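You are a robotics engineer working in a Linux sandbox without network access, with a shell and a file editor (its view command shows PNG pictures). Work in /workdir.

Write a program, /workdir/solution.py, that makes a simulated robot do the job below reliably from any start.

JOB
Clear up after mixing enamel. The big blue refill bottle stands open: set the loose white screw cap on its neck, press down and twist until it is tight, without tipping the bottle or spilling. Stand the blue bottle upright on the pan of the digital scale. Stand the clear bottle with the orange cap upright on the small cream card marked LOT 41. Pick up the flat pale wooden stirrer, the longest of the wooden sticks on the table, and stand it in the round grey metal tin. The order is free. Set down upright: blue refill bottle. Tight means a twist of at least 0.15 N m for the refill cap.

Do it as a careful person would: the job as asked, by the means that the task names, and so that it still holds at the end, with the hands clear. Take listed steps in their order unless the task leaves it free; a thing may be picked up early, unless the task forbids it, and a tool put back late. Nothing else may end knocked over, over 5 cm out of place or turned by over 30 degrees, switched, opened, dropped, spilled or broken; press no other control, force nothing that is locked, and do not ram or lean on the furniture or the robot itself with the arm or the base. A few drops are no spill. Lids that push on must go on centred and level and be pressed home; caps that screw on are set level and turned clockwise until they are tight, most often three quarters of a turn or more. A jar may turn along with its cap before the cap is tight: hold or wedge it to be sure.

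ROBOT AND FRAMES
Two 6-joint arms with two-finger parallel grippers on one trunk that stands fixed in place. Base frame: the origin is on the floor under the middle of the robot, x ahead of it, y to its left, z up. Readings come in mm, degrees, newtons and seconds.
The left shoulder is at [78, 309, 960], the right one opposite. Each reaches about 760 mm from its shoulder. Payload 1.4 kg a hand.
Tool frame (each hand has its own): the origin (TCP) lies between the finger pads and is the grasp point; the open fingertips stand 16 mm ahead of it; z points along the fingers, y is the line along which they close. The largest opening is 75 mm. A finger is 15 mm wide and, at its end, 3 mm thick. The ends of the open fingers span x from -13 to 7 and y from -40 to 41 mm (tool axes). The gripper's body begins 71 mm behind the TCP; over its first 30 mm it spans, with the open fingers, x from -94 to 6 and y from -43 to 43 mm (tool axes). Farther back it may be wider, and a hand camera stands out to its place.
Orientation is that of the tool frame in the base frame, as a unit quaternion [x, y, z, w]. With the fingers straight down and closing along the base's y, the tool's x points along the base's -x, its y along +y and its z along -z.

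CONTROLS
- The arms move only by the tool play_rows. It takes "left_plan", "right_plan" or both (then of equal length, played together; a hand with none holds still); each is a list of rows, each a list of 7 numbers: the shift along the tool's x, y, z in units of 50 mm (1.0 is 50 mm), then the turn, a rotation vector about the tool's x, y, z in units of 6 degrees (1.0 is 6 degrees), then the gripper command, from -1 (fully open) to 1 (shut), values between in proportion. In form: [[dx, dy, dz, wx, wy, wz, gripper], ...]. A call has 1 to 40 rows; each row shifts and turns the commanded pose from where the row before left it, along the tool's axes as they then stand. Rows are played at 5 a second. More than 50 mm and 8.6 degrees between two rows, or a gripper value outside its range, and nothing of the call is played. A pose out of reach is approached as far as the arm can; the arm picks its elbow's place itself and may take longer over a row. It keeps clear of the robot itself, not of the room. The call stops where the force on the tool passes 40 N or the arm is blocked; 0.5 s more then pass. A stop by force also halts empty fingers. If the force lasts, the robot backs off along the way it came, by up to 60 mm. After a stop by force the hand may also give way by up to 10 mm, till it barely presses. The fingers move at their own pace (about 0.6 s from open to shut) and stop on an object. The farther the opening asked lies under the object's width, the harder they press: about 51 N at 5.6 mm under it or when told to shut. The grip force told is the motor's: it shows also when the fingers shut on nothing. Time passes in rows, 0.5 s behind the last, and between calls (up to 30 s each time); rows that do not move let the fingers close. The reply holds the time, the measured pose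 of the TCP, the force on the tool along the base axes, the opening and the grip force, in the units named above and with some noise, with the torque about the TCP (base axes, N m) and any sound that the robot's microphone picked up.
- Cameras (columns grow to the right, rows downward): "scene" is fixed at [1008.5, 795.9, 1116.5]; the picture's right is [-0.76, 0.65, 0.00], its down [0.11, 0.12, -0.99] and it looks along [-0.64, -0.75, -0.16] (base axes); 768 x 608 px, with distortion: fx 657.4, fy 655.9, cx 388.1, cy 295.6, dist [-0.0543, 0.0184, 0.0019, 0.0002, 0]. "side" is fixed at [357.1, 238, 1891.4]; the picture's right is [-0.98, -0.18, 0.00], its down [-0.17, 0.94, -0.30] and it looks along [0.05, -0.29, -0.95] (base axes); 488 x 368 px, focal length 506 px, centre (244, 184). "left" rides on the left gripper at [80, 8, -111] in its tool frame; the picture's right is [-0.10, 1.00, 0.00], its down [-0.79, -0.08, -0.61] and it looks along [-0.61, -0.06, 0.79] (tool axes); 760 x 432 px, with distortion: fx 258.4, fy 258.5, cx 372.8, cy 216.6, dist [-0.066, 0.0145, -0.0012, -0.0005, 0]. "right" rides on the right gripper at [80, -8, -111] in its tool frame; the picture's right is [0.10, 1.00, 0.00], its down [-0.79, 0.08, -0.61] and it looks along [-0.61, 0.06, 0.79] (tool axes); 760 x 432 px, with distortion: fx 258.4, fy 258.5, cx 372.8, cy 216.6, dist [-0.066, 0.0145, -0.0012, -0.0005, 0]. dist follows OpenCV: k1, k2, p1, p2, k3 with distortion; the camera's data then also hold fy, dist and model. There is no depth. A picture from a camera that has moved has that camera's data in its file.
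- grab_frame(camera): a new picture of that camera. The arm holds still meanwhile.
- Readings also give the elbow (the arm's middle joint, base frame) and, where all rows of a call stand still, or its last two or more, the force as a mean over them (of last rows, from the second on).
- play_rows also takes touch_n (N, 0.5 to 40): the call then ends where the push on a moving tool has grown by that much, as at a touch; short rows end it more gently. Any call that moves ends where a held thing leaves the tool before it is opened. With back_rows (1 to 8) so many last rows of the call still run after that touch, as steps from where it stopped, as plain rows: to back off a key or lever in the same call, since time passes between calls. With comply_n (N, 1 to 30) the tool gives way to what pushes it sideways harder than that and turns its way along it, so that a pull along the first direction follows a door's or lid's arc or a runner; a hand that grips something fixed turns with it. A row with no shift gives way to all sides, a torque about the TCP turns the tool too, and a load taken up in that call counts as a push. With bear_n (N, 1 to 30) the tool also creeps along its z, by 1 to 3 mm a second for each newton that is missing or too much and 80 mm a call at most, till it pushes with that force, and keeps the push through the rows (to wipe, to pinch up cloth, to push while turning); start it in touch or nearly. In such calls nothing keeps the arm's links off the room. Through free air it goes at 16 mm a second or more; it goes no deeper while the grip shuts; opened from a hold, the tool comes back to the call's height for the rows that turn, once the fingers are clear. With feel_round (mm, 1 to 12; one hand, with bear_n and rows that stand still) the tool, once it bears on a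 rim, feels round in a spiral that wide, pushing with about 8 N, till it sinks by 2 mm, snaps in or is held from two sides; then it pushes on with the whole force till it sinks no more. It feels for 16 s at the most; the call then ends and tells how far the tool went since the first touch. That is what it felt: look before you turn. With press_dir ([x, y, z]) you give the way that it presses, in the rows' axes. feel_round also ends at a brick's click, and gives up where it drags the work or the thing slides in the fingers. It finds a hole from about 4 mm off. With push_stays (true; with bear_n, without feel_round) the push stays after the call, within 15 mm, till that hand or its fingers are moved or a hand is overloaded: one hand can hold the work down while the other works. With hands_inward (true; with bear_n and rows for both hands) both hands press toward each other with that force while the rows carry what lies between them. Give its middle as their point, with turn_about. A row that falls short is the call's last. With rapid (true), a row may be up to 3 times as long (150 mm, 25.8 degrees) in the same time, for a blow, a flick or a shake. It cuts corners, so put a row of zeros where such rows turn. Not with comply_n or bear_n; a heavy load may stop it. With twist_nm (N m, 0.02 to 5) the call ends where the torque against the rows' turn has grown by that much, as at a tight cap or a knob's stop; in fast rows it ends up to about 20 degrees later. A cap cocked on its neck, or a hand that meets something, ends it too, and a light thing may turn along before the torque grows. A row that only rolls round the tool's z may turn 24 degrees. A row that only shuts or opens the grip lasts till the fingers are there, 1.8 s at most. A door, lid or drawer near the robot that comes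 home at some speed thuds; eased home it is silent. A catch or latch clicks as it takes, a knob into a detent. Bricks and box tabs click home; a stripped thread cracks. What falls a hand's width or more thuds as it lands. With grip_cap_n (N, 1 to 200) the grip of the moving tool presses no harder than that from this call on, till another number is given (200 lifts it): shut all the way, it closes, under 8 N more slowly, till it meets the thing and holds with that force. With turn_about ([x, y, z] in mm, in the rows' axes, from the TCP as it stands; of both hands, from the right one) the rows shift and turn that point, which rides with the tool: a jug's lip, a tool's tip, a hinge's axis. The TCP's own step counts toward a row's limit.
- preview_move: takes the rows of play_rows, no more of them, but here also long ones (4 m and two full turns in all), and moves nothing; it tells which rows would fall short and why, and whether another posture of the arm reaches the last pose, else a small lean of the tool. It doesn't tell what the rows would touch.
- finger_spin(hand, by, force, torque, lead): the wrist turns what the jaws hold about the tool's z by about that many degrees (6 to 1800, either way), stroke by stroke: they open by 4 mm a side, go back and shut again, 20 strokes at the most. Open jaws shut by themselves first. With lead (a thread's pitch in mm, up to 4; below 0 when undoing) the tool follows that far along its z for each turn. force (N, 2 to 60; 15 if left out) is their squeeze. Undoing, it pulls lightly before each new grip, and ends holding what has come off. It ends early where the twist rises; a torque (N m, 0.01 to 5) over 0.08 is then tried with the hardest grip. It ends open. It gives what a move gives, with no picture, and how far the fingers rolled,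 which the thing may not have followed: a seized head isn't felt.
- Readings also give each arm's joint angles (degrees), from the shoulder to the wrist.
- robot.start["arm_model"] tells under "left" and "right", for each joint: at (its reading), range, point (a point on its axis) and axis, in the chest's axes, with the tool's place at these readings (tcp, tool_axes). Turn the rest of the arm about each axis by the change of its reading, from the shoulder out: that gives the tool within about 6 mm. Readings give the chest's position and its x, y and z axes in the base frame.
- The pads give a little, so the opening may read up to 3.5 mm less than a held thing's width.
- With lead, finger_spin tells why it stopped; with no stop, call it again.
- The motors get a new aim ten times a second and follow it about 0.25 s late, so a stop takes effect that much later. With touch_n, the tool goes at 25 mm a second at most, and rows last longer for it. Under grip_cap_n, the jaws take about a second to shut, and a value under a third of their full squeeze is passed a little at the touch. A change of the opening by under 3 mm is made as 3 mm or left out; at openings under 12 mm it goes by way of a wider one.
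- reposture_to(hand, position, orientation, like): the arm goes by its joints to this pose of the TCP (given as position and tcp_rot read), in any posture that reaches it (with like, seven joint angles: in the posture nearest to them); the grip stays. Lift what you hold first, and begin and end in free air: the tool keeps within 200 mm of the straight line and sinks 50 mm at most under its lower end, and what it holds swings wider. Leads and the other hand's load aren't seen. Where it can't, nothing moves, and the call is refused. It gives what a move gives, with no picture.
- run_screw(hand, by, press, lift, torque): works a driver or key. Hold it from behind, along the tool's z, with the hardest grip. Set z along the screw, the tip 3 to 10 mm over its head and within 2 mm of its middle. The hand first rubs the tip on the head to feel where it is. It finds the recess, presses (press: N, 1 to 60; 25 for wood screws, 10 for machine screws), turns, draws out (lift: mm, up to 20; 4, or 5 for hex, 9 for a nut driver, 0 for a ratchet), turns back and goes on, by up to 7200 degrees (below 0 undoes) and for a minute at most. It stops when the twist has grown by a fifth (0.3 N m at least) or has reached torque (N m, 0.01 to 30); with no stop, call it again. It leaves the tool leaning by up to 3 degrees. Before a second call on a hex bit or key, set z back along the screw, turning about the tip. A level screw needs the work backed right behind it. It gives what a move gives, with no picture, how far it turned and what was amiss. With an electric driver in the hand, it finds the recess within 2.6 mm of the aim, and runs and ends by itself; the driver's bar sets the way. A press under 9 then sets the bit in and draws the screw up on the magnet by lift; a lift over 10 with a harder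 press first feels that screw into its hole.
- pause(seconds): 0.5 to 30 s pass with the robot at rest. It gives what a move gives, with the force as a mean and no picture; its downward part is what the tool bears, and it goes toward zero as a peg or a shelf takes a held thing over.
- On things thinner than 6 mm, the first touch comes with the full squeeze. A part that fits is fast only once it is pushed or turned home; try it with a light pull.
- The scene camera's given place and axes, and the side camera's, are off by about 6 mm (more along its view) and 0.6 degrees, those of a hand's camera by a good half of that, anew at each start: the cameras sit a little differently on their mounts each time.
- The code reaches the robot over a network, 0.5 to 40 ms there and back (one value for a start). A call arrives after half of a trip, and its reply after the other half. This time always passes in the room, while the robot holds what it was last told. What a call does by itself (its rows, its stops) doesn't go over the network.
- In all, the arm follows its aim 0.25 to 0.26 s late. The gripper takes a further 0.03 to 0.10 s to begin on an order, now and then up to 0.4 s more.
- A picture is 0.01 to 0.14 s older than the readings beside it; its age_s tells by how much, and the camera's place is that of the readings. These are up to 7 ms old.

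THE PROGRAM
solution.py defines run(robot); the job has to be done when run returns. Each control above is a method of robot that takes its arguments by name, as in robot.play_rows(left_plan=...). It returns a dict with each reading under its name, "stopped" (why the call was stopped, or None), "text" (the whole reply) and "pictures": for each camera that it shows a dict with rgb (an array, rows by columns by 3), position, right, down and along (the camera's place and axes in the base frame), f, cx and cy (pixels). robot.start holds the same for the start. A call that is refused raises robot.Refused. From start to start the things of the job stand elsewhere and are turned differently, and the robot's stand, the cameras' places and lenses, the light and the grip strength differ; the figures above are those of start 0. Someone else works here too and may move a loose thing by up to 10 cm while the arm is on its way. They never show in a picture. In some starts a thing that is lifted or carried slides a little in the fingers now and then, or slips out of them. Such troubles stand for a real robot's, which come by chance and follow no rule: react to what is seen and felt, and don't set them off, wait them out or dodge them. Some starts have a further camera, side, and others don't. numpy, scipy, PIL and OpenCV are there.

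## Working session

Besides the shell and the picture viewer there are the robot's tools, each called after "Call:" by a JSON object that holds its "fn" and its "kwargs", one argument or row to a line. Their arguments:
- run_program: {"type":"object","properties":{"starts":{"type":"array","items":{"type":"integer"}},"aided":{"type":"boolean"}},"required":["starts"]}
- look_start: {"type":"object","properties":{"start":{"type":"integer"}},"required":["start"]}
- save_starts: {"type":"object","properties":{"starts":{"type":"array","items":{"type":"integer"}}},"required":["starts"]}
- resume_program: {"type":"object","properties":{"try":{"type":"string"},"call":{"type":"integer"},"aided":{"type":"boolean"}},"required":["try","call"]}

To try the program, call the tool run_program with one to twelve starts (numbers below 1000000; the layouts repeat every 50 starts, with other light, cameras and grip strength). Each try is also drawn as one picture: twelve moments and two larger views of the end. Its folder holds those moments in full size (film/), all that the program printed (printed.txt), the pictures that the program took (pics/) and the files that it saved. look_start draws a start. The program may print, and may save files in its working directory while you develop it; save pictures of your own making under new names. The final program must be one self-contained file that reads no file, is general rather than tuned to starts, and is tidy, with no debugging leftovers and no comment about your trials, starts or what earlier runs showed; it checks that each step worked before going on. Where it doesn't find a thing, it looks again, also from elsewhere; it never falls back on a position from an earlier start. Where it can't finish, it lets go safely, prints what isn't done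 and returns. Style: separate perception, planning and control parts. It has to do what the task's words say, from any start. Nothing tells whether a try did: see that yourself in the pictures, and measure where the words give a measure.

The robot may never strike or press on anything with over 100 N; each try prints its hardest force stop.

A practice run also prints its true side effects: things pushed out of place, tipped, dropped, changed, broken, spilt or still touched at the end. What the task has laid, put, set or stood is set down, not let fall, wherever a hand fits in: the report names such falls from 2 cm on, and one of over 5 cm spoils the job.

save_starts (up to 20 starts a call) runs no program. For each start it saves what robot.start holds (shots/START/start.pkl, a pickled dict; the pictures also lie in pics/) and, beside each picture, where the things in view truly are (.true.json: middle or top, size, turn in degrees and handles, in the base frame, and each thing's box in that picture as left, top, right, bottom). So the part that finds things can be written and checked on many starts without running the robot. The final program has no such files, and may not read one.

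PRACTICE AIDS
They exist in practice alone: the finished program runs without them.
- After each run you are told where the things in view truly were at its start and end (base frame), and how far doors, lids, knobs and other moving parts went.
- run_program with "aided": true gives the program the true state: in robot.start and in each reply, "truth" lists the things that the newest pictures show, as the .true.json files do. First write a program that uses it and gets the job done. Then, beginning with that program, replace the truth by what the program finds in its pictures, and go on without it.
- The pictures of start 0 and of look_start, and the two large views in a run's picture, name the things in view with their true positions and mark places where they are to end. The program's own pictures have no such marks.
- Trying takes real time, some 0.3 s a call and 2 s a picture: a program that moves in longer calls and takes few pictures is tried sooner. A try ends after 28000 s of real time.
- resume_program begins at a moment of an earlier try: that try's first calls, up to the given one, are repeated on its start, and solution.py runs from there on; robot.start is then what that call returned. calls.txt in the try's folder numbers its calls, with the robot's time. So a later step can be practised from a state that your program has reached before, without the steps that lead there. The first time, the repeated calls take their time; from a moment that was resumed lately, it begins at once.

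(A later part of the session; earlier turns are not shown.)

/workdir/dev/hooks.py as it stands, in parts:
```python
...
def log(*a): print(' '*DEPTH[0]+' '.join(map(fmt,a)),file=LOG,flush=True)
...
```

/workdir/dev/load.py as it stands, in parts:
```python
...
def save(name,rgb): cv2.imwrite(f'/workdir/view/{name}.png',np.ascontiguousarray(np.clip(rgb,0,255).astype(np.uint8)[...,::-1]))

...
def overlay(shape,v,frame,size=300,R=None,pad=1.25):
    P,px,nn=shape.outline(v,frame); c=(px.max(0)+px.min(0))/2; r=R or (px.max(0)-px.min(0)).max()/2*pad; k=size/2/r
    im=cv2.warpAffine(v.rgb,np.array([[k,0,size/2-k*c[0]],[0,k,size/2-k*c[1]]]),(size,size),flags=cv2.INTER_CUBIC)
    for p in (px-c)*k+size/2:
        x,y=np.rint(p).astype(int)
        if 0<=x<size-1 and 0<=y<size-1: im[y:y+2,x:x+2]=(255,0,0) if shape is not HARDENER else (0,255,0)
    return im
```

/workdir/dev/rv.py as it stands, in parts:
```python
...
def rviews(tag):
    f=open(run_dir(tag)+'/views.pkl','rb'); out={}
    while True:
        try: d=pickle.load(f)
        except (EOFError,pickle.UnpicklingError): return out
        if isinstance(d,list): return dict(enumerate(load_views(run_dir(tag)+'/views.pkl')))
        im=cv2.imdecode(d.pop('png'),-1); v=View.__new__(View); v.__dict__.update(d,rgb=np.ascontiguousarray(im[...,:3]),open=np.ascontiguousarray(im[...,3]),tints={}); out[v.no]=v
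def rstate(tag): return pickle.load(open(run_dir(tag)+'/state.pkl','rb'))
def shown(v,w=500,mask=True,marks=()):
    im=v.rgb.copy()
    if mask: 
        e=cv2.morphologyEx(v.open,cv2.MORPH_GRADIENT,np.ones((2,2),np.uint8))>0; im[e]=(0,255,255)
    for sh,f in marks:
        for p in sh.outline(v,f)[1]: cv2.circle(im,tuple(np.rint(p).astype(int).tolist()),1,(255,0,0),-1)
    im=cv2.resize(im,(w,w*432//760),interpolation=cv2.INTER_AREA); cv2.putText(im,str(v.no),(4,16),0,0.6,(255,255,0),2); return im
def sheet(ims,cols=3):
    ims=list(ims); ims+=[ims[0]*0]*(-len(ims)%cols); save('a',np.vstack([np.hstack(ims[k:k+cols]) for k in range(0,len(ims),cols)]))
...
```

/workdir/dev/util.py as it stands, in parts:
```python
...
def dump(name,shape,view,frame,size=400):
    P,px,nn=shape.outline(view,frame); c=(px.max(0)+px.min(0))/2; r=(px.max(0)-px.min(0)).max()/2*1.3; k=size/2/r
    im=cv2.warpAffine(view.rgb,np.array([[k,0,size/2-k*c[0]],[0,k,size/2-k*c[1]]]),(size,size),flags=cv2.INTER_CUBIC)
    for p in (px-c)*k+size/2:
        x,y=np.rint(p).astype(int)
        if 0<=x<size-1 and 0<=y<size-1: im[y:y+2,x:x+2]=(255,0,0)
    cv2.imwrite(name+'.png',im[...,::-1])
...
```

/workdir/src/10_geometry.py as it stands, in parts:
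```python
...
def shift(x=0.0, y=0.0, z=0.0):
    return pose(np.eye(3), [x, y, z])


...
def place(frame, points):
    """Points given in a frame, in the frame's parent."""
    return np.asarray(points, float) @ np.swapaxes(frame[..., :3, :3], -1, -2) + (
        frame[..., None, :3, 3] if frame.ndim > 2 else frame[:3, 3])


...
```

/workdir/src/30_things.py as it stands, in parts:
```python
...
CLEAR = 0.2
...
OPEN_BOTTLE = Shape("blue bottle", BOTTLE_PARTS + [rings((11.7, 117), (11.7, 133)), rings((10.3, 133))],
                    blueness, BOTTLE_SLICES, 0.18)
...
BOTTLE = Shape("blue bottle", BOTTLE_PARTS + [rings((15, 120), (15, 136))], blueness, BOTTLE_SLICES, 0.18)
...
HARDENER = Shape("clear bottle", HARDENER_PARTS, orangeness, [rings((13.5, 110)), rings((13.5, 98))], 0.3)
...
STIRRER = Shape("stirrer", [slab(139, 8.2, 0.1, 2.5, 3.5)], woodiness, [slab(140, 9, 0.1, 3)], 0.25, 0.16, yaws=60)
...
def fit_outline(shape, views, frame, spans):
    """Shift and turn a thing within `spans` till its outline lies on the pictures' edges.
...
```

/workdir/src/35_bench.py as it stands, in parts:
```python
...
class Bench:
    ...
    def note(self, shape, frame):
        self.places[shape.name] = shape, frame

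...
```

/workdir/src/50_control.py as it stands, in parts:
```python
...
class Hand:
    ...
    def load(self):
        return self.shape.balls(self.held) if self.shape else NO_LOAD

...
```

Call:
{"fn": "run_program", "kwargs": {
  "starts": [7017,7118,7219,7320,7421,7522,7623,7724,7825,7926,8027,8128],
  "aided": true
}}

```text
start 7017: the program ran to its end; ended at 554 s after 474 calls; force stops 0; side effects: none; picture: runs/036_start7017/film.png
truly, at the start (base frame, mm): blue refill bottle middle [510.0, 178.0, 826.0], turned -118.0 degrees; digital scale pan top [612.0, -20.0, 778.0], turned 90.0 degrees; hardener bottle middle [476.0, -119.0, 814.0], turned 139.0 degrees; lot card middle [438.0, -6.0, 760.0], turned 10.0 degrees; wooden stirrer middle [620.0, -330.0, 762.0], turned 90.0 degrees; stick tin middle [670.0, -238.0, 795.0], turned -33.0 degrees; bottle cap middle [476.0, -119.0, 864.0], turned 139.0 degrees; digital scale middle [630.0, -20.0, 769.0], turned 90.0 degrees; bottle cap middle [665.0, 380.0, 852.0], turned 90.0 degrees
truly, at the end (base frame, mm): blue refill bottle middle [615.0, -19.0, 844.0], turned -155.0 degrees; digital scale pan top [612.0, -20.0, 778.0], turned 90.0 degrees; hardener bottle middle [438.0, -3.0, 815.0], turned 153.0 degrees; lot card middle [438.0, -6.0, 760.0], turned 10.0 degrees; wooden stirrer middle [652.0, -239.0, 832.0], turned -152.0 degrees; stick tin middle [670.0, -238.0, 795.0], turned -33.0 degrees
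truly, parts that move: digital scale tare button slides from 0 (shut) to 2 (open) mm: -0 at the start, -0 to -0 on the way, -0 at the end; spray button slides from 0 (shut) to 5 (open) mm: -0 at the start, -0 to -0 on the way, -0 at the end
The job is done.

start 7118: the program ran to its end; ended at 629 s after 548 calls; force stops 0; side effects: none; picture: runs/036_start7118/film.png
truly, at the start (base frame, mm): blue refill bottle middle [476.0, 285.0, 826.0], turned -17.0 degrees; digital scale pan top [612.0, 30.0, 778.0], turned 90.0 degrees; hardener bottle middle [450.0, -309.0, 814.0], turned -149.0 degrees; lot card middle [431.0, -113.0, 760.0], turned -39.0 degrees; wooden stirrer middle [620.0, -280.0, 762.0], turned 90.0 degrees; stick tin middle [739.0, -188.0, 795.0], turned 104.0 degrees; bottle cap middle [450.0, -309.0, 864.0], turned -149.0 degrees; bottle cap middle [665.0, 430.0, 852.0], turned 90.0 degrees
truly, at the end (base frame, mm): blue refill bottle middle [617.0, 27.0, 844.0], turned -41.0 degrees; digital scale pan top [612.0, 30.0, 778.0], turned 90.0 degrees; hardener bottle middle [432.0, -111.0, 815.0], turned -121.0 degrees; lot card middle [431.0, -113.0, 760.0], turned -39.0 degrees; wooden stirrer middle [756.0, -187.0, 825.0], turned -90.0 degrees; stick tin middle [739.0, -188.0, 795.0], turned 104.0 degrees; bottle cap middle [432.0, -111.0, 865.0], turned -121.0 degrees
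truly, parts that move: digital scale tare button slides from 0 (shut) to 2 (open) mm: -0 at the start, -0 to -0 on the way, -0 at the end; spray button slides from 0 (shut) to 5 (open) mm: -0 at the start, -0 to -0 on the way, -0 at the end
The job is done.

start 7219: the program ran to its end; ended at 545 s after 457 calls; force stops 0; side effects: none; picture: runs/036_start7219/film.png
truly, at the start (base frame, mm): blue refill bottle middle [427.0, 176.0, 826.0], turned -177.0 degrees; digital scale pan top [562.0, -20.0, 778.0], turned 90.0 degrees; hardener bottle middle [533.0, -245.0, 814.0], turned -101.0 degrees; lot card middle [378.0, -6.0, 760.0], turned -84.0 degrees; wooden stirrer middle [570.0, -330.0, 762.0], turned 90.0 degrees; stick tin middle [680.0, -273.0, 795.0], turned -96.0 degrees; bottle cap middle [533.0, -245.0, 864.0], turned -101.0 degrees; bottle cap middle [615.0, 380.0, 852.0], turned 90.0 degrees; black enamel bottle middle [615.0, 380.0, 808.0], turned 90.0 degrees; digital scale middle [580.0, -20.0, 769.0], turned 90.0 degrees; bottle cap middle [675.0, 435.0, 852.0], turned 90.0 degrees; refill cap middle [540.0, 190.0, 768.0], turned 90.0 degrees; bottle cap middle [670.0, 325.0, 852.0], turned 90.0 degrees
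truly, at the end (base frame, mm): blue refill bottle middle [563.0, -20.0, 844.0], turned 155.0 degrees; digital scale pan top [562.0, -20.0, 778.0], turned 90.0 degrees; hardener bottle middle [378.0, -4.0, 815.0], turned -63.0 degrees; lot card middle [378.0, -6.0, 760.0], turned -84.0 degrees; wooden stirrer middle [662.0, -269.0, 833.0], turned -149.0 degrees; stick tin middle [680.0, -273.0, 795.0], turned -96.0 degrees; bottle cap middle [615.0, 380.0, 852.0], turned 90.0 degrees; black enamel bottle middle [615.0, 380.0, 808.0], turned 90.0 degrees
truly, parts that move: spray button slides from 0 (shut) to 5 (open) mm: -0 at the start, -0 to -0 on the way, -0 at the end; digital scale tare button slides from 0 (shut) to 2 (open) mm: -0 at the start, -0 to -0 on the way, -0 at the end
The job is done.

start 7320: the program ran to its end; ended at 520 s after 444 calls; force stops 0; side effects: none; picture: runs/036_start7320/film.png
truly, at the start (base frame, mm): blue refill bottle middle [388.0, -81.0, 826.0], turned -45.0 degrees; digital scale pan top [454.0, -341.0, 778.0], turned 45.0 degrees; hardener bottle middle [228.0, -468.0, 814.0], turned -52.0 degrees; lot card middle [231.0, -243.0, 760.0], turned -54.0 degrees; wooden stirrer middle [240.0, -566.0, 762.0], turned 45.0 degrees; stick tin middle [394.0, -573.0, 795.0], turned -111.0 degrees; bottle cap middle [228.0, -468.0, 864.0], turned -52.0 degrees; digital scale middle [467.0, -354.0, 769.0], turned 45.0 degrees; digital scale tare button middle [566.0, -375.0, 779.0], slid to -0.0 (shut 0.0, open 2.0); cigarette butt middle [272.0, -683.0, 767.0], turned -65.0 degrees
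truly, at the end (base frame, mm): blue refill bottle middle [455.0, -342.0, 844.0], turned -89.0 degrees; digital scale pan top [454.0, -341.0, 778.0], turned 45.0 degrees; hardener bottle middle [231.0, -242.0, 815.0], turned -32.0 degrees; lot card middle [231.0, -243.0, 760.0], turned -54.0 degrees; wooden stirrer middle [392.0, -590.0, 824.0], turned 172.0 degrees; stick tin middle [394.0, -573.0, 795.0], turned -111.0 degrees; bottle cap middle [231.0, -242.0, 865.0], turned -32.0 degrees; refill cap middle [455.0, -342.0, 906.0], turned 111.0 degrees; digital scale middle [467.0, -354.0, 769.0], turned 45.0 degrees; black ashtray middle [295.0, -724.0, 774.0], turned 44.0 degrees; twisted foil scrap middle [291.0, -733.0, 768.0], turned 45.0 degrees; twisted foil scrap middle [278.0, -749.0, 769.0], turned 45.0 degrees; twisted foil scrap middle [296.0, -769.0, 768.0], turned 45.0 degrees; digital scale tare button middle [566.0, -375.0, 779.0], slid to -0.0 (shut 0.0, open 2.0)
truly, parts that move: digital scale tare button slides from 0 (shut) to 2 (open) mm: -0 at the start, -0 to -0 on the way, -0 at the end; spray button slides from 0 (shut) to 5 (open) mm: -0 at the start, -0 to -0 on the way, -0 at the end
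The job is done.

start 7421: the program ran to its end; ended at 759 s after 672 calls; force stops 0; side effects: none; picture: runs/036_start7421/film.png
truly, at the start (base frame, mm): blue refill bottle middle [450.0, 300.0, 826.0], turned -157.0 degrees; digital scale pan top [612.0, 80.0, 778.0], turned 90.0 degrees; hardener bottle middle [479.0, -197.0, 814.0], turned -27.0 degrees; lot card middle [414.0, 53.0, 760.0], turned 9.0 degrees; wooden stirrer middle [620.0, -230.0, 762.0], turned 90.0 degrees; stick tin middle [720.0, -153.0, 795.0], turned 3.0 degrees; bottle cap middle [479.0, -197.0, 864.0], turned -27.0 degrees
truly, at the end (base frame, mm): blue refill bottle middle [616.0, 79.0, 844.0], turned 179.0 degrees; digital scale pan top [612.0, 80.0, 778.0], turned 90.0 degrees; hardener bottle middle [415.0, 56.0, 815.0], turned 4.0 degrees; lot card middle [414.0, 53.0, 760.0], turned 9.0 degrees; wooden stirrer middle [717.0, -154.0, 834.0], turned -120.0 degrees; stick tin middle [720.0, -153.0, 795.0], turned 3.0 degrees
truly, parts that move: digital scale tare button slides from 0 (shut) to 2 (open) mm: -0 at the start, -0 to -0 on the way, -0 at the end; spray button slides from 0 (shut) to 5 (open) mm: -0 at the start, -0 to -0 on the way, -0 at the end
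The job is done.

start 7522: the program ran to its end; ended at 556 s after 445 calls; force stops 0; side effects: none; picture: runs/036_start7522/film.png
truly, at the start (base frame, mm): blue refill bottle middle [381.0, 193.0, 826.0], turned -127.0 degrees; digital scale pan top [512.0, -20.0, 778.0], turned 90.0 degrees; hardener bottle middle [435.0, -178.0, 814.0], turned -35.0 degrees; lot card middle [295.0, -229.0, 760.0], turned 3.0 degrees; wooden stirrer middle [520.0, -330.0, 762.0], turned 90.0 degrees; stick tin middle [652.0, -281.0, 795.0], turned 56.0 degrees; bottle cap middle [435.0, -178.0, 864.0], turned -35.0 degrees; bottle cap middle [565.0, 380.0, 852.0], turned 90.0 degrees; black enamel bottle middle [565.0, 380.0, 808.0], turned 90.0 degrees; bottle cap middle [625.0, 435.0, 852.0], turned 90.0 degrees; digital scale middle [530.0, -20.0, 769.0], turned 90.0 degrees; bottle cap middle [620.0, 325.0, 852.0], turned 90.0 degrees; refill cap middle [490.0, 190.0, 768.0], turned 90.0 degrees; white enamel bottle middle [625.0, 435.0, 808.0], turned 90.0 degrees; yellow enamel bottle middle [620.0, 325.0, 808.0], turned 90.0 degrees
truly, at the end (base frame, mm): blue refill bottle middle [513.0, -22.0, 844.0], turned -145.0 degrees; digital scale pan top [512.0, -20.0, 778.0], turned 90.0 degrees; hardener bottle middle [295.0, -229.0, 815.0], turned -36.0 degrees; lot card middle [295.0, -229.0, 760.0], turned 3.0 degrees; wooden stirrer middle [635.0, -269.0, 832.0], turned -123.0 degrees; stick tin middle [652.0, -281.0, 795.0], turned 56.0 degrees; bottle cap middle [295.0, -229.0, 865.0], turned -36.0 degrees; bottle cap middle [565.0, 380.0, 852.0], turned 90.0 degrees; black enamel bottle middle [565.0, 380.0, 808.0], turned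 90.0 degrees; bottle cap middle [625.0, 435.0, 852.0], turned 90.0 degrees
truly, parts that move: spray button slides from 0 (shut) to 5 (open) mm: -0 at the start, -0 to -0 on the way, -0 at the end; digital scale tare button slides from 0 (shut) to 2 (open) mm: -0 at the start, -0 to -0 on the way, -0 at the end
The job is done.

start 7623: the program ran to its end; ended at 629 s after 547 calls; force stops 0; side effects: none; picture: runs/036_start7623/film.png
truly, at the start (base frame, mm): blue refill bottle middle [425.0, 319.0, 826.0], turned -67.0 degrees; digital scale pan top [562.0, 30.0, 778.0], turned 90.0 degrees; hardener bottle middle [317.0, -142.0, 814.0], turned -102.0 degrees; lot card middle [348.0, 24.0, 760.0], turned -170.0 degrees; wooden stirrer middle [570.0, -280.0, 762.0], turned 90.0 degrees; stick tin middle [577.0, -157.0, 795.0], turned 3.0 degrees; bottle cap middle [317.0, -142.0, 864.0], turned -102.0 degrees; refill cap middle [540.0, 240.0, 768.0], turned 90.0 degrees; digital scale middle [580.0, 30.0, 769.0], turned 90.0 degrees; digital scale tare button middle [666.0, 85.0, 779.0], slid to -0.0 (shut 0.0, open 2.0)
truly, at the end (base frame, mm): blue refill bottle middle [568.0, 25.0, 844.0], turned -103.0 degrees; digital scale pan top [562.0, 30.0, 778.0], turned 90.0 degrees; hardener bottle middle [347.0, 27.0, 815.0], turned -85.0 degrees; lot card middle [348.0, 24.0, 760.0], turned -170.0 degrees; wooden stirrer middle [579.0, -162.0, 834.0], turned -15.0 degrees; stick tin middle [577.0, -157.0, 795.0], turned 3.0 degrees; bottle cap middle [615.0, 430.0, 852.0], turned 90.0 degrees
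truly, parts that move: digital scale tare button slides from 0 (shut) to 2 (open) mm: -0 at the start, -0 to -0 on the way, -0 at the end; spray button slides from 0 (shut) to 5 (open) mm: -0 at the start, -0 to -0 on the way, -0 at the end
Setback: the blue bottle has slipped out of the fingers.
The job is done.

start 7724: the program ran to its end; ended at 557 s after 472 calls; force stops 0; side effects: none; picture: runs/036_start7724/film.png
truly, at the start (base frame, mm): blue refill bottle middle [497.0, 181.0, 826.0], turned -116.0 degrees; digital scale pan top [612.0, -20.0, 778.0], turned 90.0 degrees; hardener bottle middle [459.0, -203.0, 814.0], turned -172.0 degrees; lot card middle [417.0, -90.0, 760.0], turned 159.0 degrees; wooden stirrer middle [620.0, -330.0, 762.0], turned 90.0 degrees; stick tin middle [644.0, -157.0, 795.0], turned 93.0 degrees; bottle cap middle [459.0, -203.0, 864.0], turned -172.0 degrees; bottle cap middle [665.0, 380.0, 852.0], turned 90.0 degrees; digital scale middle [630.0, -20.0, 769.0], turned 90.0 degrees
truly, at the end (base frame, mm): blue refill bottle middle [616.0, -20.0, 844.0], turned -155.0 degrees; digital scale pan top [612.0, -20.0, 778.0], turned 90.0 degrees; hardener bottle middle [416.0, -88.0, 815.0], turned -159.0 degrees; lot card middle [417.0, -90.0, 760.0], turned 159.0 degrees; wooden stirrer middle [628.0, -156.0, 827.0], turned 3.0 degrees; stick tin middle [644.0, -157.0, 795.0], turned 93.0 degrees; bottle cap middle [416.0, -88.0, 865.0], turned -159.0 degrees
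truly, parts that move: digital scale tare button slides from 0 (shut) to 2 (open) mm: -0 at the start, -0 to -0 on the way, -0 at the end; spray button slides from 0 (shut) to 5 (open) mm: -0 at the start, -0 to -0 on the way, -0 at the end
The job is done.

start 7825: the program ran to its end; ended at 639 s after 552 calls; force stops 0; side effects: none; picture: runs/036_start7825/film.png
truly, at the start (base frame, mm): blue refill bottle middle [466.0, 121.0, 826.0], turned -67.0 degrees; digital scale pan top [612.0, 80.0, 778.0], turned 90.0 degrees; hardener bottle middle [414.0, -182.0, 814.0], turned 176.0 degrees; lot card middle [426.0, 0.0, 760.0], turned -47.0 degrees; wooden stirrer middle [620.0, -230.0, 762.0], turned 90.0 degrees; stick tin middle [702.0, -100.0, 795.0], turned 16.0 degrees; bottle cap middle [414.0, -182.0, 864.0], turned 176.0 degrees; refill cap middle [590.0, 290.0, 768.0], turned 90.0 degrees; digital scale middle [630.0, 80.0, 769.0], turned 90.0 degrees
truly, at the end (base frame, mm): blue refill bottle middle [614.0, 80.0, 844.0], turned -64.0 degrees; digital scale pan top [612.0, 80.0, 778.0], turned 90.0 degrees; hardener bottle middle [425.0, 1.0, 815.0], turned -162.0 degrees; lot card middle [426.0, 0.0, 760.0], turned -47.0 degrees; wooden stirrer middle [718.0, -106.0, 825.0], turned -110.0 degrees; stick tin middle [702.0, -100.0, 795.0], turned 16.0 degrees
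truly, parts that move: digital scale tare button slides from 0 (shut) to 2 (open) mm: -0 at the start, -0 to -0 on the way, -0 at the end; spray button slides from 0 (shut) to 5 (open) mm: -0 at the start, -0 to -0 on the way, -0 at the end
The job is done.

start 7926: the program ran to its end; ended at 667 s after 563 calls; force stops 0; side effects: none; picture: runs/036_start7926/film.png
truly, at the start (base frame, mm): blue refill bottle middle [293.0, 70.0, 826.0], turned 124.0 degrees; digital scale pan top [512.0, -20.0, 778.0], turned 90.0 degrees; hardener bottle middle [360.0, -289.0, 814.0], turned 171.0 degrees; lot card middle [332.0, -102.0, 760.0], turned -158.0 degrees; wooden stirrer middle [520.0, -330.0, 762.0], turned 90.0 degrees; stick tin middle [594.0, -211.0, 795.0], turned 145.0 degrees; bottle cap middle [360.0, -289.0, 864.0], turned 171.0 degrees; bottle cap middle [565.0, 380.0, 852.0], turned 90.0 degrees; refill cap middle [490.0, 190.0, 768.0], turned 90.0 degrees; black enamel bottle middle [565.0, 380.0, 808.0], turned 90.0 degrees; bottle cap middle [620.0, 325.0, 852.0], turned 90.0 degrees; digital scale middle [530.0, -20.0, 769.0], turned 90.0 degrees; yellow enamel bottle middle [620.0, 325.0, 808.0], turned 90.0 degrees; bottle cap middle [625.0, 435.0, 852.0], turned 90.0 degrees; white enamel bottle middle [625.0, 435.0, 808.0], turned 90.0 degrees
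truly, at the end (base frame, mm): blue refill bottle middle [513.0, -21.0, 844.0], turned 128.0 degrees; digital scale pan top [512.0, -20.0, 778.0], turned 90.0 degrees; hardener bottle middle [332.0, -100.0, 815.0], turned -154.0 degrees; lot card middle [332.0, -102.0, 760.0], turned -158.0 degrees; wooden stirrer middle [592.0, -214.0, 834.0], turned -15.0 degrees; stick tin middle [594.0, -211.0, 795.0], turned 145.0 degrees; bottle cap middle [565.0, 380.0, 852.0], turned 90.0 degrees; bottle cap middle [332.0, -100.0, 865.0], turned -154.0 degrees; black enamel bottle middle [565.0, 380.0, 808.0], turned 90.0 degrees; bottle cap middle [625.0, 435.0, 852.0], turned 90.0 degrees
truly, parts that move: spray button slides from 0 (shut) to 5 (open) mm: -0 at the start, -0 to -0 on the way, -0 at the end; digital scale tare button slides from 0 (shut) to 2 (open) mm: -0 at the start, -0 to -0 on the way, -0 at the end
Setback: the blue bottle has slipped out of the fingers.
Setback: the blue bottle is not in its place.
The job is done.

start 8027: the program ran to its end; ended at 628 s after 522 calls; force stops 0; side effects: none; picture: runs/036_start8027/film.png
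truly, at the start (base frame, mm): blue refill bottle middle [382.0, 228.0, 826.0], turned 79.0 degrees; digital scale pan top [612.0, 30.0, 778.0], turned 90.0 degrees; hardener bottle middle [517.0, -237.0, 814.0], turned -22.0 degrees; lot card middle [397.0, -118.0, 760.0], turned 155.0 degrees; wooden stirrer middle [620.0, -280.0, 762.0], turned 90.0 degrees; stick tin middle [717.0, -181.0, 795.0], turned -146.0 degrees; bottle cap middle [517.0, -237.0, 864.0], turned -22.0 degrees; refill cap middle [590.0, 240.0, 768.0], turned 90.0 degrees; digital scale middle [630.0, 30.0, 769.0], turned 90.0 degrees
truly, at the end (base frame, mm): blue refill bottle middle [612.0, 28.0, 844.0], turned 53.0 degrees; digital scale pan top [612.0, 30.0, 778.0], turned 90.0 degrees; hardener bottle middle [399.0, -116.0, 815.0], turned -1.0 degrees; lot card middle [397.0, -118.0, 760.0], turned 155.0 degrees; wooden stirrer middle [734.0, -181.0, 824.0], turned -92.0 degrees; stick tin middle [717.0, -181.0, 795.0], turned -146.0 degrees; bottle cap middle [399.0, -116.0, 865.0], turned -1.0 degrees
truly, parts that move: digital scale tare button slides from 0 (shut) to 2 (open) mm: -0 at the start, -0 to -0 on the way, -0 at the end; spray button slides from 0 (shut) to 5 (open) mm: -0 at the start, -0 to -0 on the way, -0 at the end
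The job is done.

start 8128: the program ran to its end; ended at 594 s after 522 calls; force stops 0; side effects: none; picture: runs/036_start8128/film.png
truly, at the start (base frame, mm): blue refill bottle middle [458.0, 310.0, 826.0], turned -59.0 degrees; digital scale pan top [562.0, 30.0, 778.0], turned 90.0 degrees; hardener bottle middle [326.0, -142.0, 814.0], turned 148.0 degrees; lot card middle [381.0, 54.0, 760.0], turned 24.0 degrees; wooden stirrer middle [570.0, -280.0, 762.0], turned 90.0 degrees; stick tin middle [684.0, -239.0, 795.0], turned -141.0 degrees; bottle cap middle [326.0, -142.0, 864.0], turned 148.0 degrees; bottle cap middle [615.0, 430.0, 852.0], turned 90.0 degrees; digital scale middle [580.0, 30.0, 769.0], turned 90.0 degrees; black enamel bottle middle [615.0, 430.0, 808.0], turned 90.0 degrees; refill cap middle [540.0, 240.0, 768.0], turned 90.0 degrees
truly, at the end (base frame, mm): blue refill bottle middle [563.0, 28.0, 844.0], turned -92.0 degrees; digital scale pan top [562.0, 30.0, 778.0], turned 90.0 degrees; hardener bottle middle [383.0, 53.0, 815.0], turned 170.0 degrees; lot card middle [381.0, 54.0, 760.0], turned 24.0 degrees; wooden stirrer middle [667.0, -245.0, 831.0], turned -155.0 degrees; stick tin middle [684.0, -239.0, 795.0], turned -141.0 degrees; bottle cap middle [615.0, 430.0, 852.0], turned 90.0 degrees
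truly, parts that move: digital scale tare button slides from 0 (shut) to 2 (open) mm: -0 at the start, -0 to -0 on the way, -0 at the end; spray button slides from 0 (shut) to 5 (open) mm: -0 at the start, -0 to -0 on the way, -0 at the end
The job is done.
```

```bash
cd /workdir; cp -r src bak/src_036; python3 tools/sl.py 036 | grep -v END | sed -E 's/stroke\(n18 [0-9.]+\)//; s/review (blue|stirrer|clear) ?//g; s/ in_tin v[0-9]+//g' | cut -c1-330
```

```text
036_start7017 
  close_bottle stand blue bottle f # held9.7/1@0.20 held10.3/0@0.19 held23.5/4@0.18 low17 SHIFTED blue (v27) 12.66 seat_cap held1.7/3@0.30 low-1 tighten_cap  stroke(n16 0.12 0.21 0.28 0.29 0.48) capz120.9 t0 
  put_away stirrer sc2.6 low1 held1.2/0@0.47 0.92  
  put_away clear held1.7/0@0.28 low-2 
  put_away blue held1.2/0@0.31 cf0.22/1.3 low-0 0.41  recover 
036_start7118 
  close_bottle stand blue bottle f # held1.0/0@0.34 low-2 seat_cap held2.4/0@0.32 low-1 tighten_cap  stroke(n16 0.10 0.21 0.27 0.26 0.47) capz119.8 t2 
  put_away blue held2.1/0@0.32 low0 SHIFTED blue (v60) 8.08 
  put_away clear held1.6/0@0.23 low-0 
  put_away stirrer sc5.7 cf0.03/1.0 SHIFTED stirrer (v76) 69.32 MOVED sc12.7 low-0 lay low-1 low0 held0.8/0@0.32 0.30  0.40  recover 
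036_start7219 
  close_bottle stand blue bottle f # held0.8/0@0.41 low-2 seat_cap held2.0/0@0.25 low6 tighten_cap  stroke(n16 0.15 0.22 0.26 0.30 0.62) capz120.2 t1 
  put_away blue held2.0/0@0.36 low-2 
  put_away clear held1.0/0@0.28 low-1 
  put_away stirrer sc3.0 low-2 held2.3/0@0.39 1.02  0.67  recover 
036_start7320 
  close_bottle seat_cap held1.4/0@0.30 low8 held0.9/0@0.33 low-1 tighten_cap  stroke(n17 0.21 0.26 0.30 0.29 0.58) capz120.4 t1 
  put_away clear held6.5/3@0.42 held3.4/0@0.27 low-7 
  put_away stirrer sc8.0 low-1 held2.8/0@0.29 1.44  
  put_away blue held2.1/0@0.30 low-2 0.85  recover 
036_start7421 
  close_bottle stand blue bottle f # held1.5/0@0.35 low-2 seat_cap held0.5/0@0.31 low9 held0.7/2@0.33 low10 held0.6/0@0.24 low10 held0.7/0@0.28 low-1 tighten_cap  stroke(n16 0.09 0.17 0.28 0.30 0.79) capz120.3 t1 
  put_away blue cf0.22/0.8 held1.3/0@0.35 low-2 
  put_away clear held0.8/0@0.36 low-0 
  put_away stirrer sc5.9 cf0.03/1.0 SHIFTED stirrer (v87) 100.99 MOVED sc5.7 low-0 lay low0 low0 held2.9/0@0.36 0.94  0.73  recover 
036_start7522 
  close_bottle stand blue bottle f # held1.5/0@0.38 low-1 seat_cap held2.6/0@0.30 low-2 tighten_cap  *SHORT (left hand out of reach, approached as far as the arm can: row 1 (row 1: the arm can't take that pose fr* stroke(n16 0.12 0.21 0.29 0.29 0.59) capz120.6 t0 
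  put_away blue cf0.23/0.7 held1.2/0@0.31 low-0 
  put_away stirrer sc2.8 low0 held4.1/0@0.36 0.54  
  put_away clear held0.7/0@0.27 low0 0.42  recover 
036_start7623 
  close_bottle stand blue bottle f # held22.8/0@0.43 *STOP stopped in row 4 (left hand): the held thing left the tool; the commanded pose is now the measured one ti* **! carry the blue bottle has slipped out of the fingers** recover 
  put_away stirrer sc1.4 cf0.09/1.0 SHIFTED stirrer (v26) 78.93 MOVED sc1.4 low-1 held6.1/1@0.36 0.75  
  put_away clear held1.2/0@0.28 low-1 0.50  
  close_bottle cf0.15/1.0 SHIFTED blue (v49) 22.81 stand blue bottle f # held1.0/0@0.35 low-1 seat_cap held0.8/0@0.25 low-2 tighten_cap  stroke(n15 0.02 0.14 0.19 0.29 0.61) capz119.6 t1 
  put_away blue held1.3/0@0.36 low-1 0.48  recover 
036_start7724 
  close_bottle stand blue bottle f # held25.0/0@0.45 held0.7/0@0.44 low1 seat_cap held1.8/0@0.32 low-1 tighten_cap  stroke(n16 0.14 0.21 0.27 0.32 0.45) capz120.3 t0 
  put_away blue held0.7/0@0.35 low0 
  put_away stirrer sc2.7 low-2 held10.0/5@0.26 held3.2/0@0.33 0.96  
  put_away clear held1.1/0@0.23 low-1 0.39  recover 
036_start7825 
  close_bottle seat_cap held1.0/0@0.32 low9 held0.9/0@0.31 low9 held0.8/0@0.31 low9 held0.5/0@0.32 low9 held0.3/0@0.36 low-0 tighten_cap *SHORT (left hand out of reach, approached as far as the arm can: row 10 (row 10: joint 4 at its end (1 is at t*  *SHORT (left hand out of reach, approached as far as the arm can: row 1 (row 1:
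  put_away blue cf0.21/1.0 held1.4/0@0.32 low-0 
  put_away clear held0.9/0@0.28 low-0 
  put_away stirrer sc5.8 low0 lay low0 low1 held0.9/0@0.30 0.75  1.12  recover 
036_start7926 
  close_bottle stand blue bottle f # held0.9/0@0.36 low-0 seat_cap held0.4/3@0.32 low9 held0.6/0@0.25 low10 held0.9/0@0.25 low9 held0.0/0@0.27 low9 held0.4/0@0.26 low-1 tighten_cap  stroke(n16 0.10 0.21 0.24 0.28 0.61) capz121.2 t1 
  put_away blue *STOP stopped in row 1 (left hand): the held thing left the tool; the commanded pose is now the measured one ti* **! carry the blue bottle has slipped out of the fingers** recover 
  put_away clear held1.3/0@0.27 low-1 
  put_away stirrer sc0.8 low-0 held1.9/0@0.29 0.53  cf0.20/1.0 SHIFTED blue (v83) 24.43 **! review the blue bottle is not in its place** recover 0.60  
  put_away blue held2.0/0@0.36 low-2 0.59  recover 
036_start8027 
  close_bottle stand blue bottle f # held0.6/0@0.38 low-1 seat_cap held1.5/0@0.29 low-1 tighten_cap  stroke(n17 0.20 0.23 0.32 0.29 0.61) capz120.4 t1 
  put_away blue held0.9/0@0.33 low0 
  put_away clear held9.7/7@0.24 low-1 
  put_away stirrer sc5.9 low-0 lay low-0 low2 held1.6/0@0.28 0.49  0.43  recover 
036_start8128 
  close_bottle stand blue bottle f # held0.7/0@0.41 low-1 seat_cap held0.9/0@0.30 low8 held0.9/0@0.31 low8 held0.7/0@0.27 low-1 tighten_cap  stroke(n16 0.11 0.18 0.27 0.36 0.72) capz120.6 t1 
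  put_away blue held0.0/0@0.36 low-2 
  put_away stirrer sc5.2 low-1 held1.3/0@0.32 1.08  
  put_away clear held1.7/0@0.38 low-1 0.86  recover 
```

```bash
cd /workdir && grep -n "held blue\|carried\|< lower\|< shut\|fit blue" runs/036_start7017/log.txt | head -19 | cut -c1-215
```

```text
13:  fit blue bottle (v18) <508.6 180.8 760.6|0.0 0.0 y0> -> <508.6 180.8 760.6|0.0 0.0 y0> 0.40 1.00 TRUE [510.0, 178.0, 826.0] tilt 0 yaw -118.0
23:    fit blue bottle (v19) <508.6 180.8 760.6|0.0 0.0 y0> -> <508.8 180.7 760.6|0.0 0.0 y0> 0.47 1.00 TRUE [510.0, 178.0, 826.0] tilt 0 yaw -118.0
26:    fit blue bottle (v20) <508.8 180.7 760.6|0.0 0.0 y0> -> <508.8 180.7 760.6|0.0 0.0 y0> 0.39 1.00 TRUE [510.0, 178.0, 826.0] tilt 0 yaw -118.0
29:    fit blue bottle (v21) <508.8 180.7 760.6|0.0 0.0 y0> -> <509.0 180.5 760.6|0.0 0.0 y0> 0.33 0.70 TRUE [510.0, 178.0, 826.0] tilt 0 yaw -118.0
31:   < shut blue bottle 28 = None <507.6 180.3 838.3|18.9 -5.1 y165> F[0, -1, 0] M[0.13, 0.01, 0.04] w54.1/27
37:   held blue bottle (v22) <510.2 179.2 781.8|-0.2 0.2 y-15> -> <509.1 179.3 782.3|-0.2 0.2 y-15> 0.35 (0.35 0.35 0.35 0.35 0.19) TRUE [511.0, 177.0, 848.0] tilt 0 yaw -118.0
38:   carried left 21 21 20 28 <478.8 164.0 866.1|20.6 -6.7 y162> F[4, -2, -1] M[-0.04, 0.13, 0.0] w54.7/0
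40:   held blue bottle (v23) <483.6 164.9 788.9|-2.0 0.7 y-18> -> <475.0 167.4 785.3|-0.8 0.3 y-18> 0.20 (0.13 0.17 0.20 0.16 0.19) TRUE [477.0, 164.0, 827.0] tilt 0 yaw -122.0
41:   carried left 29 29 29 30 <450.3 145.6 867.3|24.1 -8.0 y157> F[5, 0, 2] M[0.11, 0.04, 0.0] w53.6/26
43:   held blue bottle (v24) <461.4 144.8 791.2|-6.4 0.6 y-22> -> <454.2 148.0 784.5|-6.4 0.6 y-22> 0.19 (0.10 0.19 0.14 0.19 0.13) TRUE [452.0, 145.0, 828.0] tilt 4 yaw -127.0
44:   carried left 24 24 24 <433.8 138.2 861.8|25.0 -8.2 y155> F[1, 3, 4] M[-0.01, -0.09, 0.01] w54.7/26
50:  held blue bottle (v25 v26) <406.1 129.2 784.6|-0.6 0.8 y-26> -> <414.3 124.0 763.2|-4.5 2.7 y-26> 0.18 (0.09 0.13 0.15 0.11 0.18) TRUE [411.0, 127.0, 828.0] tilt 6 yaw -129.0
57:   < lower <402.8 134.6 838.3|17.6 -8.3 y154> = 17.20 <409.0 133.8 856.6|19.1 -8.7 y154> F[0, 1, 17] M[-0.06, -0.16, -0.03] w53.8/24
63:    fit blue bottle (v27) <404.0 134.0 760.6|0.0 0.0 y-26> -> <416.5 132.0 760.6|0.0 0.0 y-26> 0.47 1.00 TRUE [418.0, 130.0, 826.0] tilt 0 yaw -131.0
87:   < shut white cap 25 = None <587.4 193.9 780.6|24.8 -4.8 y169> F[0, 0, 0] M[-0.01, 0.01, 0.03] w28.5/21
93:   carried left 83 80 79 78 <562.2 185.0 858.2|25.1 -5.5 y167> F[10, -2, -1] M[-0.03, 0.04, -0.04] w28.5/20
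94:   carried left 78 78 87 97 <536.5 176.0 877.9|24.8 -6.1 y165> F[2, 0, -2] M[-0.01, 0.0, 0.01] w28.5/21
95:   carried left 112 126 138 152 <536.5 176.0 932.3|24.7 -6.1 y165> F[0, 1, -2] M[-0.04, -0.05, -0.01] w28.5/21
96:   carried left 159 155 155 154 <491.0 159.5 934.8|24.4 -7.5 y162> F[9, -3, 1] M[0.0, 0.03, 0.01] w28.5/21
```

```bash
cd /workdir && ls dev; cat dev/heldtest3.py 2>/dev/null || cat $(ls dev/heldtest*.py | tail -1)
```

```text
__pycache__
absent.py
ba0.py
base.py
bench0.py
cal1.py
cf.py
confstat.py
det0.py
e1.py
e2.py
e3.py
e4.py
e5.py
e6.py
e7.py
e8.py
e9.py
edges.pkl
edges.py
edges2.py
edges3.py
edges4.py
f1.py
f2.py
f3.py
fit0.py
fr.py
gauge.py
heldstat.py
heldtest.py
heldtest2.py
heldtest3.py
heldtest4.py
heldtest5.py
heldtest6.py
heldtest7.py
hold0.py
hold1.py
holdtest.py
hooks.py
load.py
lowstat.py
masktest.py
mounts.npy
pl.py
plan0.py
plan1.py
prof.py
pv.py
refit.py
rv.py
shape.py
stickstat.py
sticktest.py
stickview.py
t1.py
t2.py
t3.py
t4.py
t5.py
tinstat.py
tri.py
util.py
from heldtest import *
def fh(shape,views,frame,side,swings):
    best,most=frame,0.0
    for drop,swing in product((0.0,14.0),swings):
        found,clarity,_=fit_outline(shape,views,raised(frame,-drop),np.array([side,1,8,0,swing,0]))
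        if clarity>1.1*most and found[2,3]<frame[2,3]+6: best,most=found,clarity
    return best,most
for name,mid in (('blue',66.5),('clear',54)):
    for own,side,sw in ((True,2,(0,)),(False,8,(0,radians(8)))):
        E={s:[] for s in (0,9,18)}; C=[]
        for tag,sh,vs,P,held,t,table in D:
            if not sh.name.startswith(name): continue
            f=P@held; z=t['centre'][2]-mid+table-760
            for s in E:
                g=raised(f,z+s-f[2,3]); r,c=fh(sh,vs[-1:] if own else vs,g,side,sw); E[s].append(r[2,3]-z); C.append(c)
        print(name,'own' if own else 'two','clar',np.round(np.percentile(C,[0,10,50]),2).tolist())
        for s,e in E.items(): e=np.sort(e); print('    ',s,e[:4],np.median(e).round(1),e[-6:])
for tag,sh,vs,P,held,t,table in D:
    if sh is STIRRER:
        f=P@held; a=fit_held(sh,vs,f); b=fh(sh,vs,f,8,(0,radians(8))); T=np.array(t['centre'])+[0,0,table-760]
        print(tag[3:],*['%s c%.2f'%((place(x[0],[0,0,2])-T).round(0),x[1]) for x in ((f,0),a,b)])
```

```bash
cd /workdir && cat > dev/held8.py <<'E'
import sys; sys.path.insert(0,'/workdir/dev')
from rv import *
import re,collections
from multiprocessing import Pool
def nums(s): return [float(x) for x in re.findall(r'-?\d+\.?\d*',s)]
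def fh(shape, views, frame, drops):
    freedoms = [(8, 1, 8, 0, swing, 0) for swing in (0, radians(8))]
    best, most = (frame, 0.0), 0.0
    for drop, spans in [(0, (1.5, 1, 1.5, 0, 0, 0)), *product(drops, freedoms)]:
        found, clarity, _ = fit_outline(shape, views, shift(z=-drop) @ frame, np.array(spans))
        moves = place(found, shape.points) - place(frame, shape.points)
        worth = clarity - 0.005 * norm(moves[:, :2], axis=1).max()
        if worth > 1.1 * most and moves[:, 2].mean() < 3.5:
            best, most = (found, clarity), worth
    return best
def one(run):
    cv2.setNumThreads(1)
    V=rviews(run); table=rstate(run)['cal']['table']; out=[]; closed=False
    for l in open(f'runs/{run}/log.txt'):
        s=l.strip()
        if s.startswith('> tighten'): closed=True
        if s.startswith(('held blue','held clear')) and 'TRUE' in s:
            ns=[int(x) for x in re.findall(r'v(\d+)',s.split('<')[0])]; vs=[V[n] for n in ns]
            sh=HARDENER if 'clear' in s[:12] else BOTTLE if closed else OPEN_BOTTLE
            P,_,_,held=[h for h in vs[-1].note['hands'].values() if h[2]][0]; f=P@held
            z=nums(s.split('TRUE')[1])[2]-(54 if sh is HARDENER else 66)+table-760
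            r=[]
            for drops in ((0,14),(0,14,28)):
                g,c=fh(sh,vs,f,drops); r.append(((g if c>CLEAR else f)[2,3]-z,c))
            out.append((run,ns,sh.name,f[2,3]-z,*r))
    return out
if __name__=='__main__':
    runs=[d[5:] for d in sorted(glob.glob('runs/03[256]*'))]
    R=sum(Pool(2).map(one,runs),[])
    print(len(R))
    for r in R:
        if abs(r[4][0]-r[5][0])>1 or abs(r[4][0])>9: print(r[0],r[1],r[2],'believed %.0f old %.0f@%.2f new %.0f@%.2f'%(r[3],*r[4],*r[5]))
E
time python3 dev/held8.py
```

```text
555
032_start2028 [63] blue bottle believed 13 old 17@0.35 new 17@0.35
032_start2028 [64] blue bottle believed 17 old 17@0.33 new 17@0.33
032_start2028 [65] blue bottle believed 17 old 17@0.31 new 17@0.31
032_start2028 [66] blue bottle believed 17 old 20@0.40 new 20@0.40
032_start2028 [67] blue bottle believed 17 old 17@0.33 new 17@0.33
032_start2028 [68] blue bottle believed 17 old 17@0.33 new 17@0.33
032_start2028 [69] blue bottle believed 17 old 18@0.35 new 18@0.35
032_start2028 [70, 71] blue bottle believed 17 old 19@0.21 new 19@0.21
036_start7017 [23] blue bottle believed 27 old 27@0.20 new -0@0.43
036_start7017 [24] blue bottle believed 29 old 29@0.19 new 0@0.41
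036_start7017 [25, 26] blue bottle believed 22 old 22@0.18 new 22@0.18
real	2m40.770s
user	5m15.113s
sys	0m2.110s
```

```bash
cd /workdir && grep -n "held blue" runs/032_start2028/log.txt | tail -10 | cut -c1-215 | head -5; cat > /tmp/t.py <<'E'
import sys; sys.path.insert(0,'dev')
from rv import *
V=rviews('032_start2028'); ims=[]
for n in (62,63,66):
    v=V[n]; P,_,_,held=[h for h in v.note['hands'].values() if h[2]][0]; ims.append(shown(v,500,marks=[(BOTTLE,P@held)]))
sheet(ims)
E
python3 /tmp/t.py
```

```text
46:   held blue bottle (v25) <392.6 197.6 781.6|-0.7 -0.3 y-18> -> <391.3 198.1 778.8|-0.7 -0.3 y-18> 0.41 (0.41 0.42 0.42 0.42 0.42) TRUE [389.0, 195.0, 844.0] tilt 1 yaw -82.0
53:  held blue bottle (v26 v27) <380.1 182.9 780.6|-0.3 -0.6 y-20> -> <379.1 183.7 777.8|-0.3 -0.6 y-20> 0.39 (0.39 0.40 0.40 0.40 0.40) TRUE [377.0, 181.0, 843.0] tilt 1 yaw -85.0
332:   held blue bottle (v63) <380.8 180.8 781.2|-0.1 0.0 y-20> -> <373.4 184.3 785.0|4.0 -1.5 y-20> 0.35 (0.16 0.24 0.35 0.35 0.35) TRUE [369.0, 182.0, 833.0] tilt 1 yaw -86.0
336:   held blue bottle (v64) <404.0 160.8 781.0|2.9 -1.1 y-22> -> <404.0 160.8 781.0|2.9 -1.1 y-22> 0.33 (0.33 0.45 0.49 0.25 0.38) TRUE [399.0, 159.0, 829.0] tilt 3 yaw -87.0
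339:   held blue bottle (v65) <427.7 141.1 788.0|4.2 -1.9 y-23> -> <427.7 141.1 787.7|4.2 -1.9 y-23> 0.31 (0.31 0.45 0.50 0.26 0.40) TRUE [424.0, 139.0, 836.0] tilt 1 yaw -88.0Traceback (most recent call last):
  File "/tmp/t.py", line 5, in <module>
    v=V[n]; P,_,_,held=[h for h in v.note['hands'].values() if h[2]][0]; ims.append(shown(v,500,marks=[(BOTTLE,P@held)]))
                       ~~~~~~~~~~~~~~~~~~~~~~~~~~~~~~~~~~~~~~~~~~~~~^^^
IndexError: list index out of range
```

View /workdir/view/a.png

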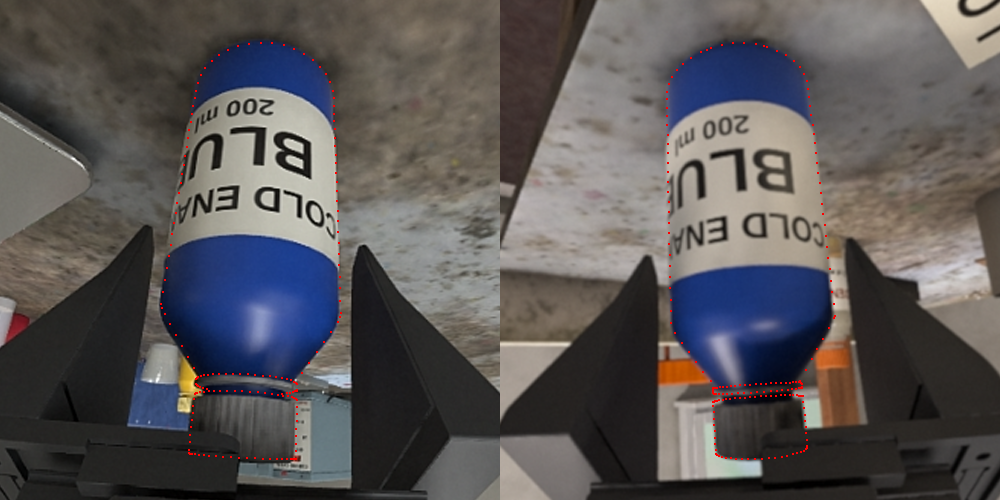

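```bash
cd /workdir && cat > /tmp/t.py <<'E'
import sys; sys.path.insert(0,'dev')
from rv import *
V=rviews('032_start2028'); ims=[]; table=rstate('032_start2028')['cal']['table']
v=V[63]; P,_,_,held=[h for h in v.note['hands'].values() if h[2]][0]; f=P@held
ims.append(overlay(BOTTLE,v,f,400,R=170))
for drop in (0,14,28):
  for sw in (0,radians(8)):
    g,c,s=fit_outline(BOTTLE,[v],shift(z=-drop)@f,np.array([8,1,8,0,sw,0])); print(drop,round(sw,2),g[:3,3],degrees(g[:2,2]),round(c,2),round(s,2))
    if (drop,sw>0) in ((0,True),(14,False)): ims.append(overlay(BOTTLE,v,g,400,R=170))
print(f[:3,3],table)
save('a',np.hstack(ims))
E
python3 /tmp/t.py
```

```text
0 0 [376.5 183.2 782.4] [-0.1  0. ] 0.24 0.46
0 0.14 [373.4 184.3 785. ] [ 4.  -1.5] 0.35 0.29
14 0 [372.  183.9 766.8] [-0.1  0. ] 0.35 0.72
14 0.14 [372.2 184.1 768.4] [-1.8  0.6] 0.35 0.67
28 0 [372.  184.1 766.8] [-0.1  0. ] 0.33 0.72
28 0.14 [373.6 184.  763.4] [ 2.6 -1. ] 0.26 0.77
[380.8 180.8 781.2] 761.1565311145205
```

```bash
cd /workdir && cat > dev/held9.py <<'E'
from held8 import *
def one(run):
    cv2.setNumThreads(1)
    V=rviews(run); table=rstate(run)['cal']['table']; out=[]; closed=False
    for l in open(f'runs/{run}/log.txt'):
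        s=l.strip()
        if s.startswith('> tighten'): closed=True
        if s.startswith(('held blue','held clear','held stirrer')) and 'TRUE' in s:
            ns=[int(x) for x in re.findall(r'v(\d+)',s.split('<')[0])]; vs=[V[n] for n in ns]
            sh=HARDENER if 'clear' in s[:12] else STIRRER if 'stirrer' in s[:14] else BOTTLE if closed else OPEN_BOTTLE
            P,_,_,held=[h for h in vs[-1].note['hands'].values() if h[2]][0]; f=P@held
            T=np.array(nums(s.split('TRUE')[1])[:3])+[0,0,table-760]; mid=54 if sh is HARDENER else 2 if sh is STIRRER else 66
            fits=[]
            for drop,spans in [(0,(1.5,1,1.5,0,0,0)),*product((0,14,28),[(8,1,8,0,sw,0) for sw in (0,radians(8))])]:
                g,c,seen=fit_outline(sh,vs,shift(z=-drop)@f,np.array(spans)); m=place(g,sh.points)-place(f,sh.points)
                fits.append((c,seen,norm(m[:,:2],axis=1).max(),m[:,2].mean(),norm(m,axis=1).max(),place(g,[0,0,mid])-T))
            out.append((run,ns,sh.name,place(f,[0,0,mid])-T,fits))
    return out
if __name__=='__main__':
    runs=[d[5:] for d in sorted(glob.glob('runs/03[1-6]*'))]
    pickle.dump(sum(Pool(2).map(one,runs),[]),open('cache/held9.pkl','wb'))
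E
cd dev && sed -i "s#f'runs/#f'/workdir/runs/#; s#glob.glob('runs/03\[1-6\]\*')#[d[9:] for d in glob.glob('/workdir/runs/03[1-6]*')]#; s#'cache/#'/workdir/cache/#" held9.py && time python3 held9.py
cat > /tmp/t.py <<'E'
import pickle,numpy as np
R=pickle.load(open('/workdir/cache/held9.pkl','rb')); print(len(R))
def pick(r,w,n=7):
    best,most=None,0
    for f in r[4][:n]:
        c,seen,lat,up,mv,e=f; worth=w(c,seen)-0.005*lat
        if worth>1.1*most and up<3.5: best,most=f,worth
    return best[5] if best and best[0]>0.2 and best[4]>4 else r[3]
W={'old':(lambda c,s:c,5),'28':(lambda c,s:c,7),'s.5':(lambda c,s:c*min(s/.5,1),7),'sq.6':(lambda c,s:c*min(s/.6,1)**.5,7),'sq1':(lambda c,s:c*min(s,1)**.5,7),'sq':(lambda c,s:c*s**.5,7)}
for name in ('blue','clear','stirrer'):
    Q=[r for r in R if r[2].startswith(name)]
    print(name,len(Q),'seen',np.percentile([r[4][0][1] for r in Q],[0,10,50]).round(2))
    for k,(w,n) in W.items():
        e=np.array([pick(r,w,n) for r in Q]); b=np.array([r[3] for r in Q])
        ez=np.abs(e[:,2]) if name!='stirrer' else np.linalg.norm(e-b,axis=1)
        print('  ',k,'err>4',(ez>4).sum(),'>9',(ez>9).sum(),'too high',(e[:,2]>9).sum(),'changed',(np.linalg.norm(e-b,axis=1)>0).sum())
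E
python3 /tmp/t.py
```

```text
967
blue 582 seen [0.25 0.46 0.56]
   old err>4 12 >9 11 too high 11 changed 14
   28 err>4 10 >9 9 too high 9 changed 16
   s.5 err>4 4 >9 2 too high 2 changed 22
   sq.6 err>4 4 >9 3 too high 3 changed 21
   sq1 err>4 3 >9 2 too high 2 changed 20
   sq err>4 3 >9 2 too high 2 changed 20
clear 330 seen [0.24 0.32 0.38]
   old err>4 43 >9 10 too high 3 changed 20
   28 err>4 43 >9 10 too high 3 changed 20
   s.5 err>4 59 >9 17 too high 2 changed 39
   sq.6 err>4 45 >9 10 too high 2 changed 25
   sq1 err>4 40 >9 10 too high 3 changed 15
   sq err>4 40 >9 10 too high 3 changed 15
stirrer 55 seen [0.3  0.93 2.08]
   old err>4 4 >9 1 too high 0 changed 6
   28 err>4 4 >9 1 too high 0 changed 6
   s.5 err>4 4 >9 1 too high 0 changed 6
   sq.6 err>4 4 >9 1 too high 0 changed 5
   sq1 err>4 4 >9 1 too high 0 changed 5
   sq err>4 4 >9 1 too high 0 changed 7
real	3m11.028s
user	6m11.987s
sys	0m3.583s
```

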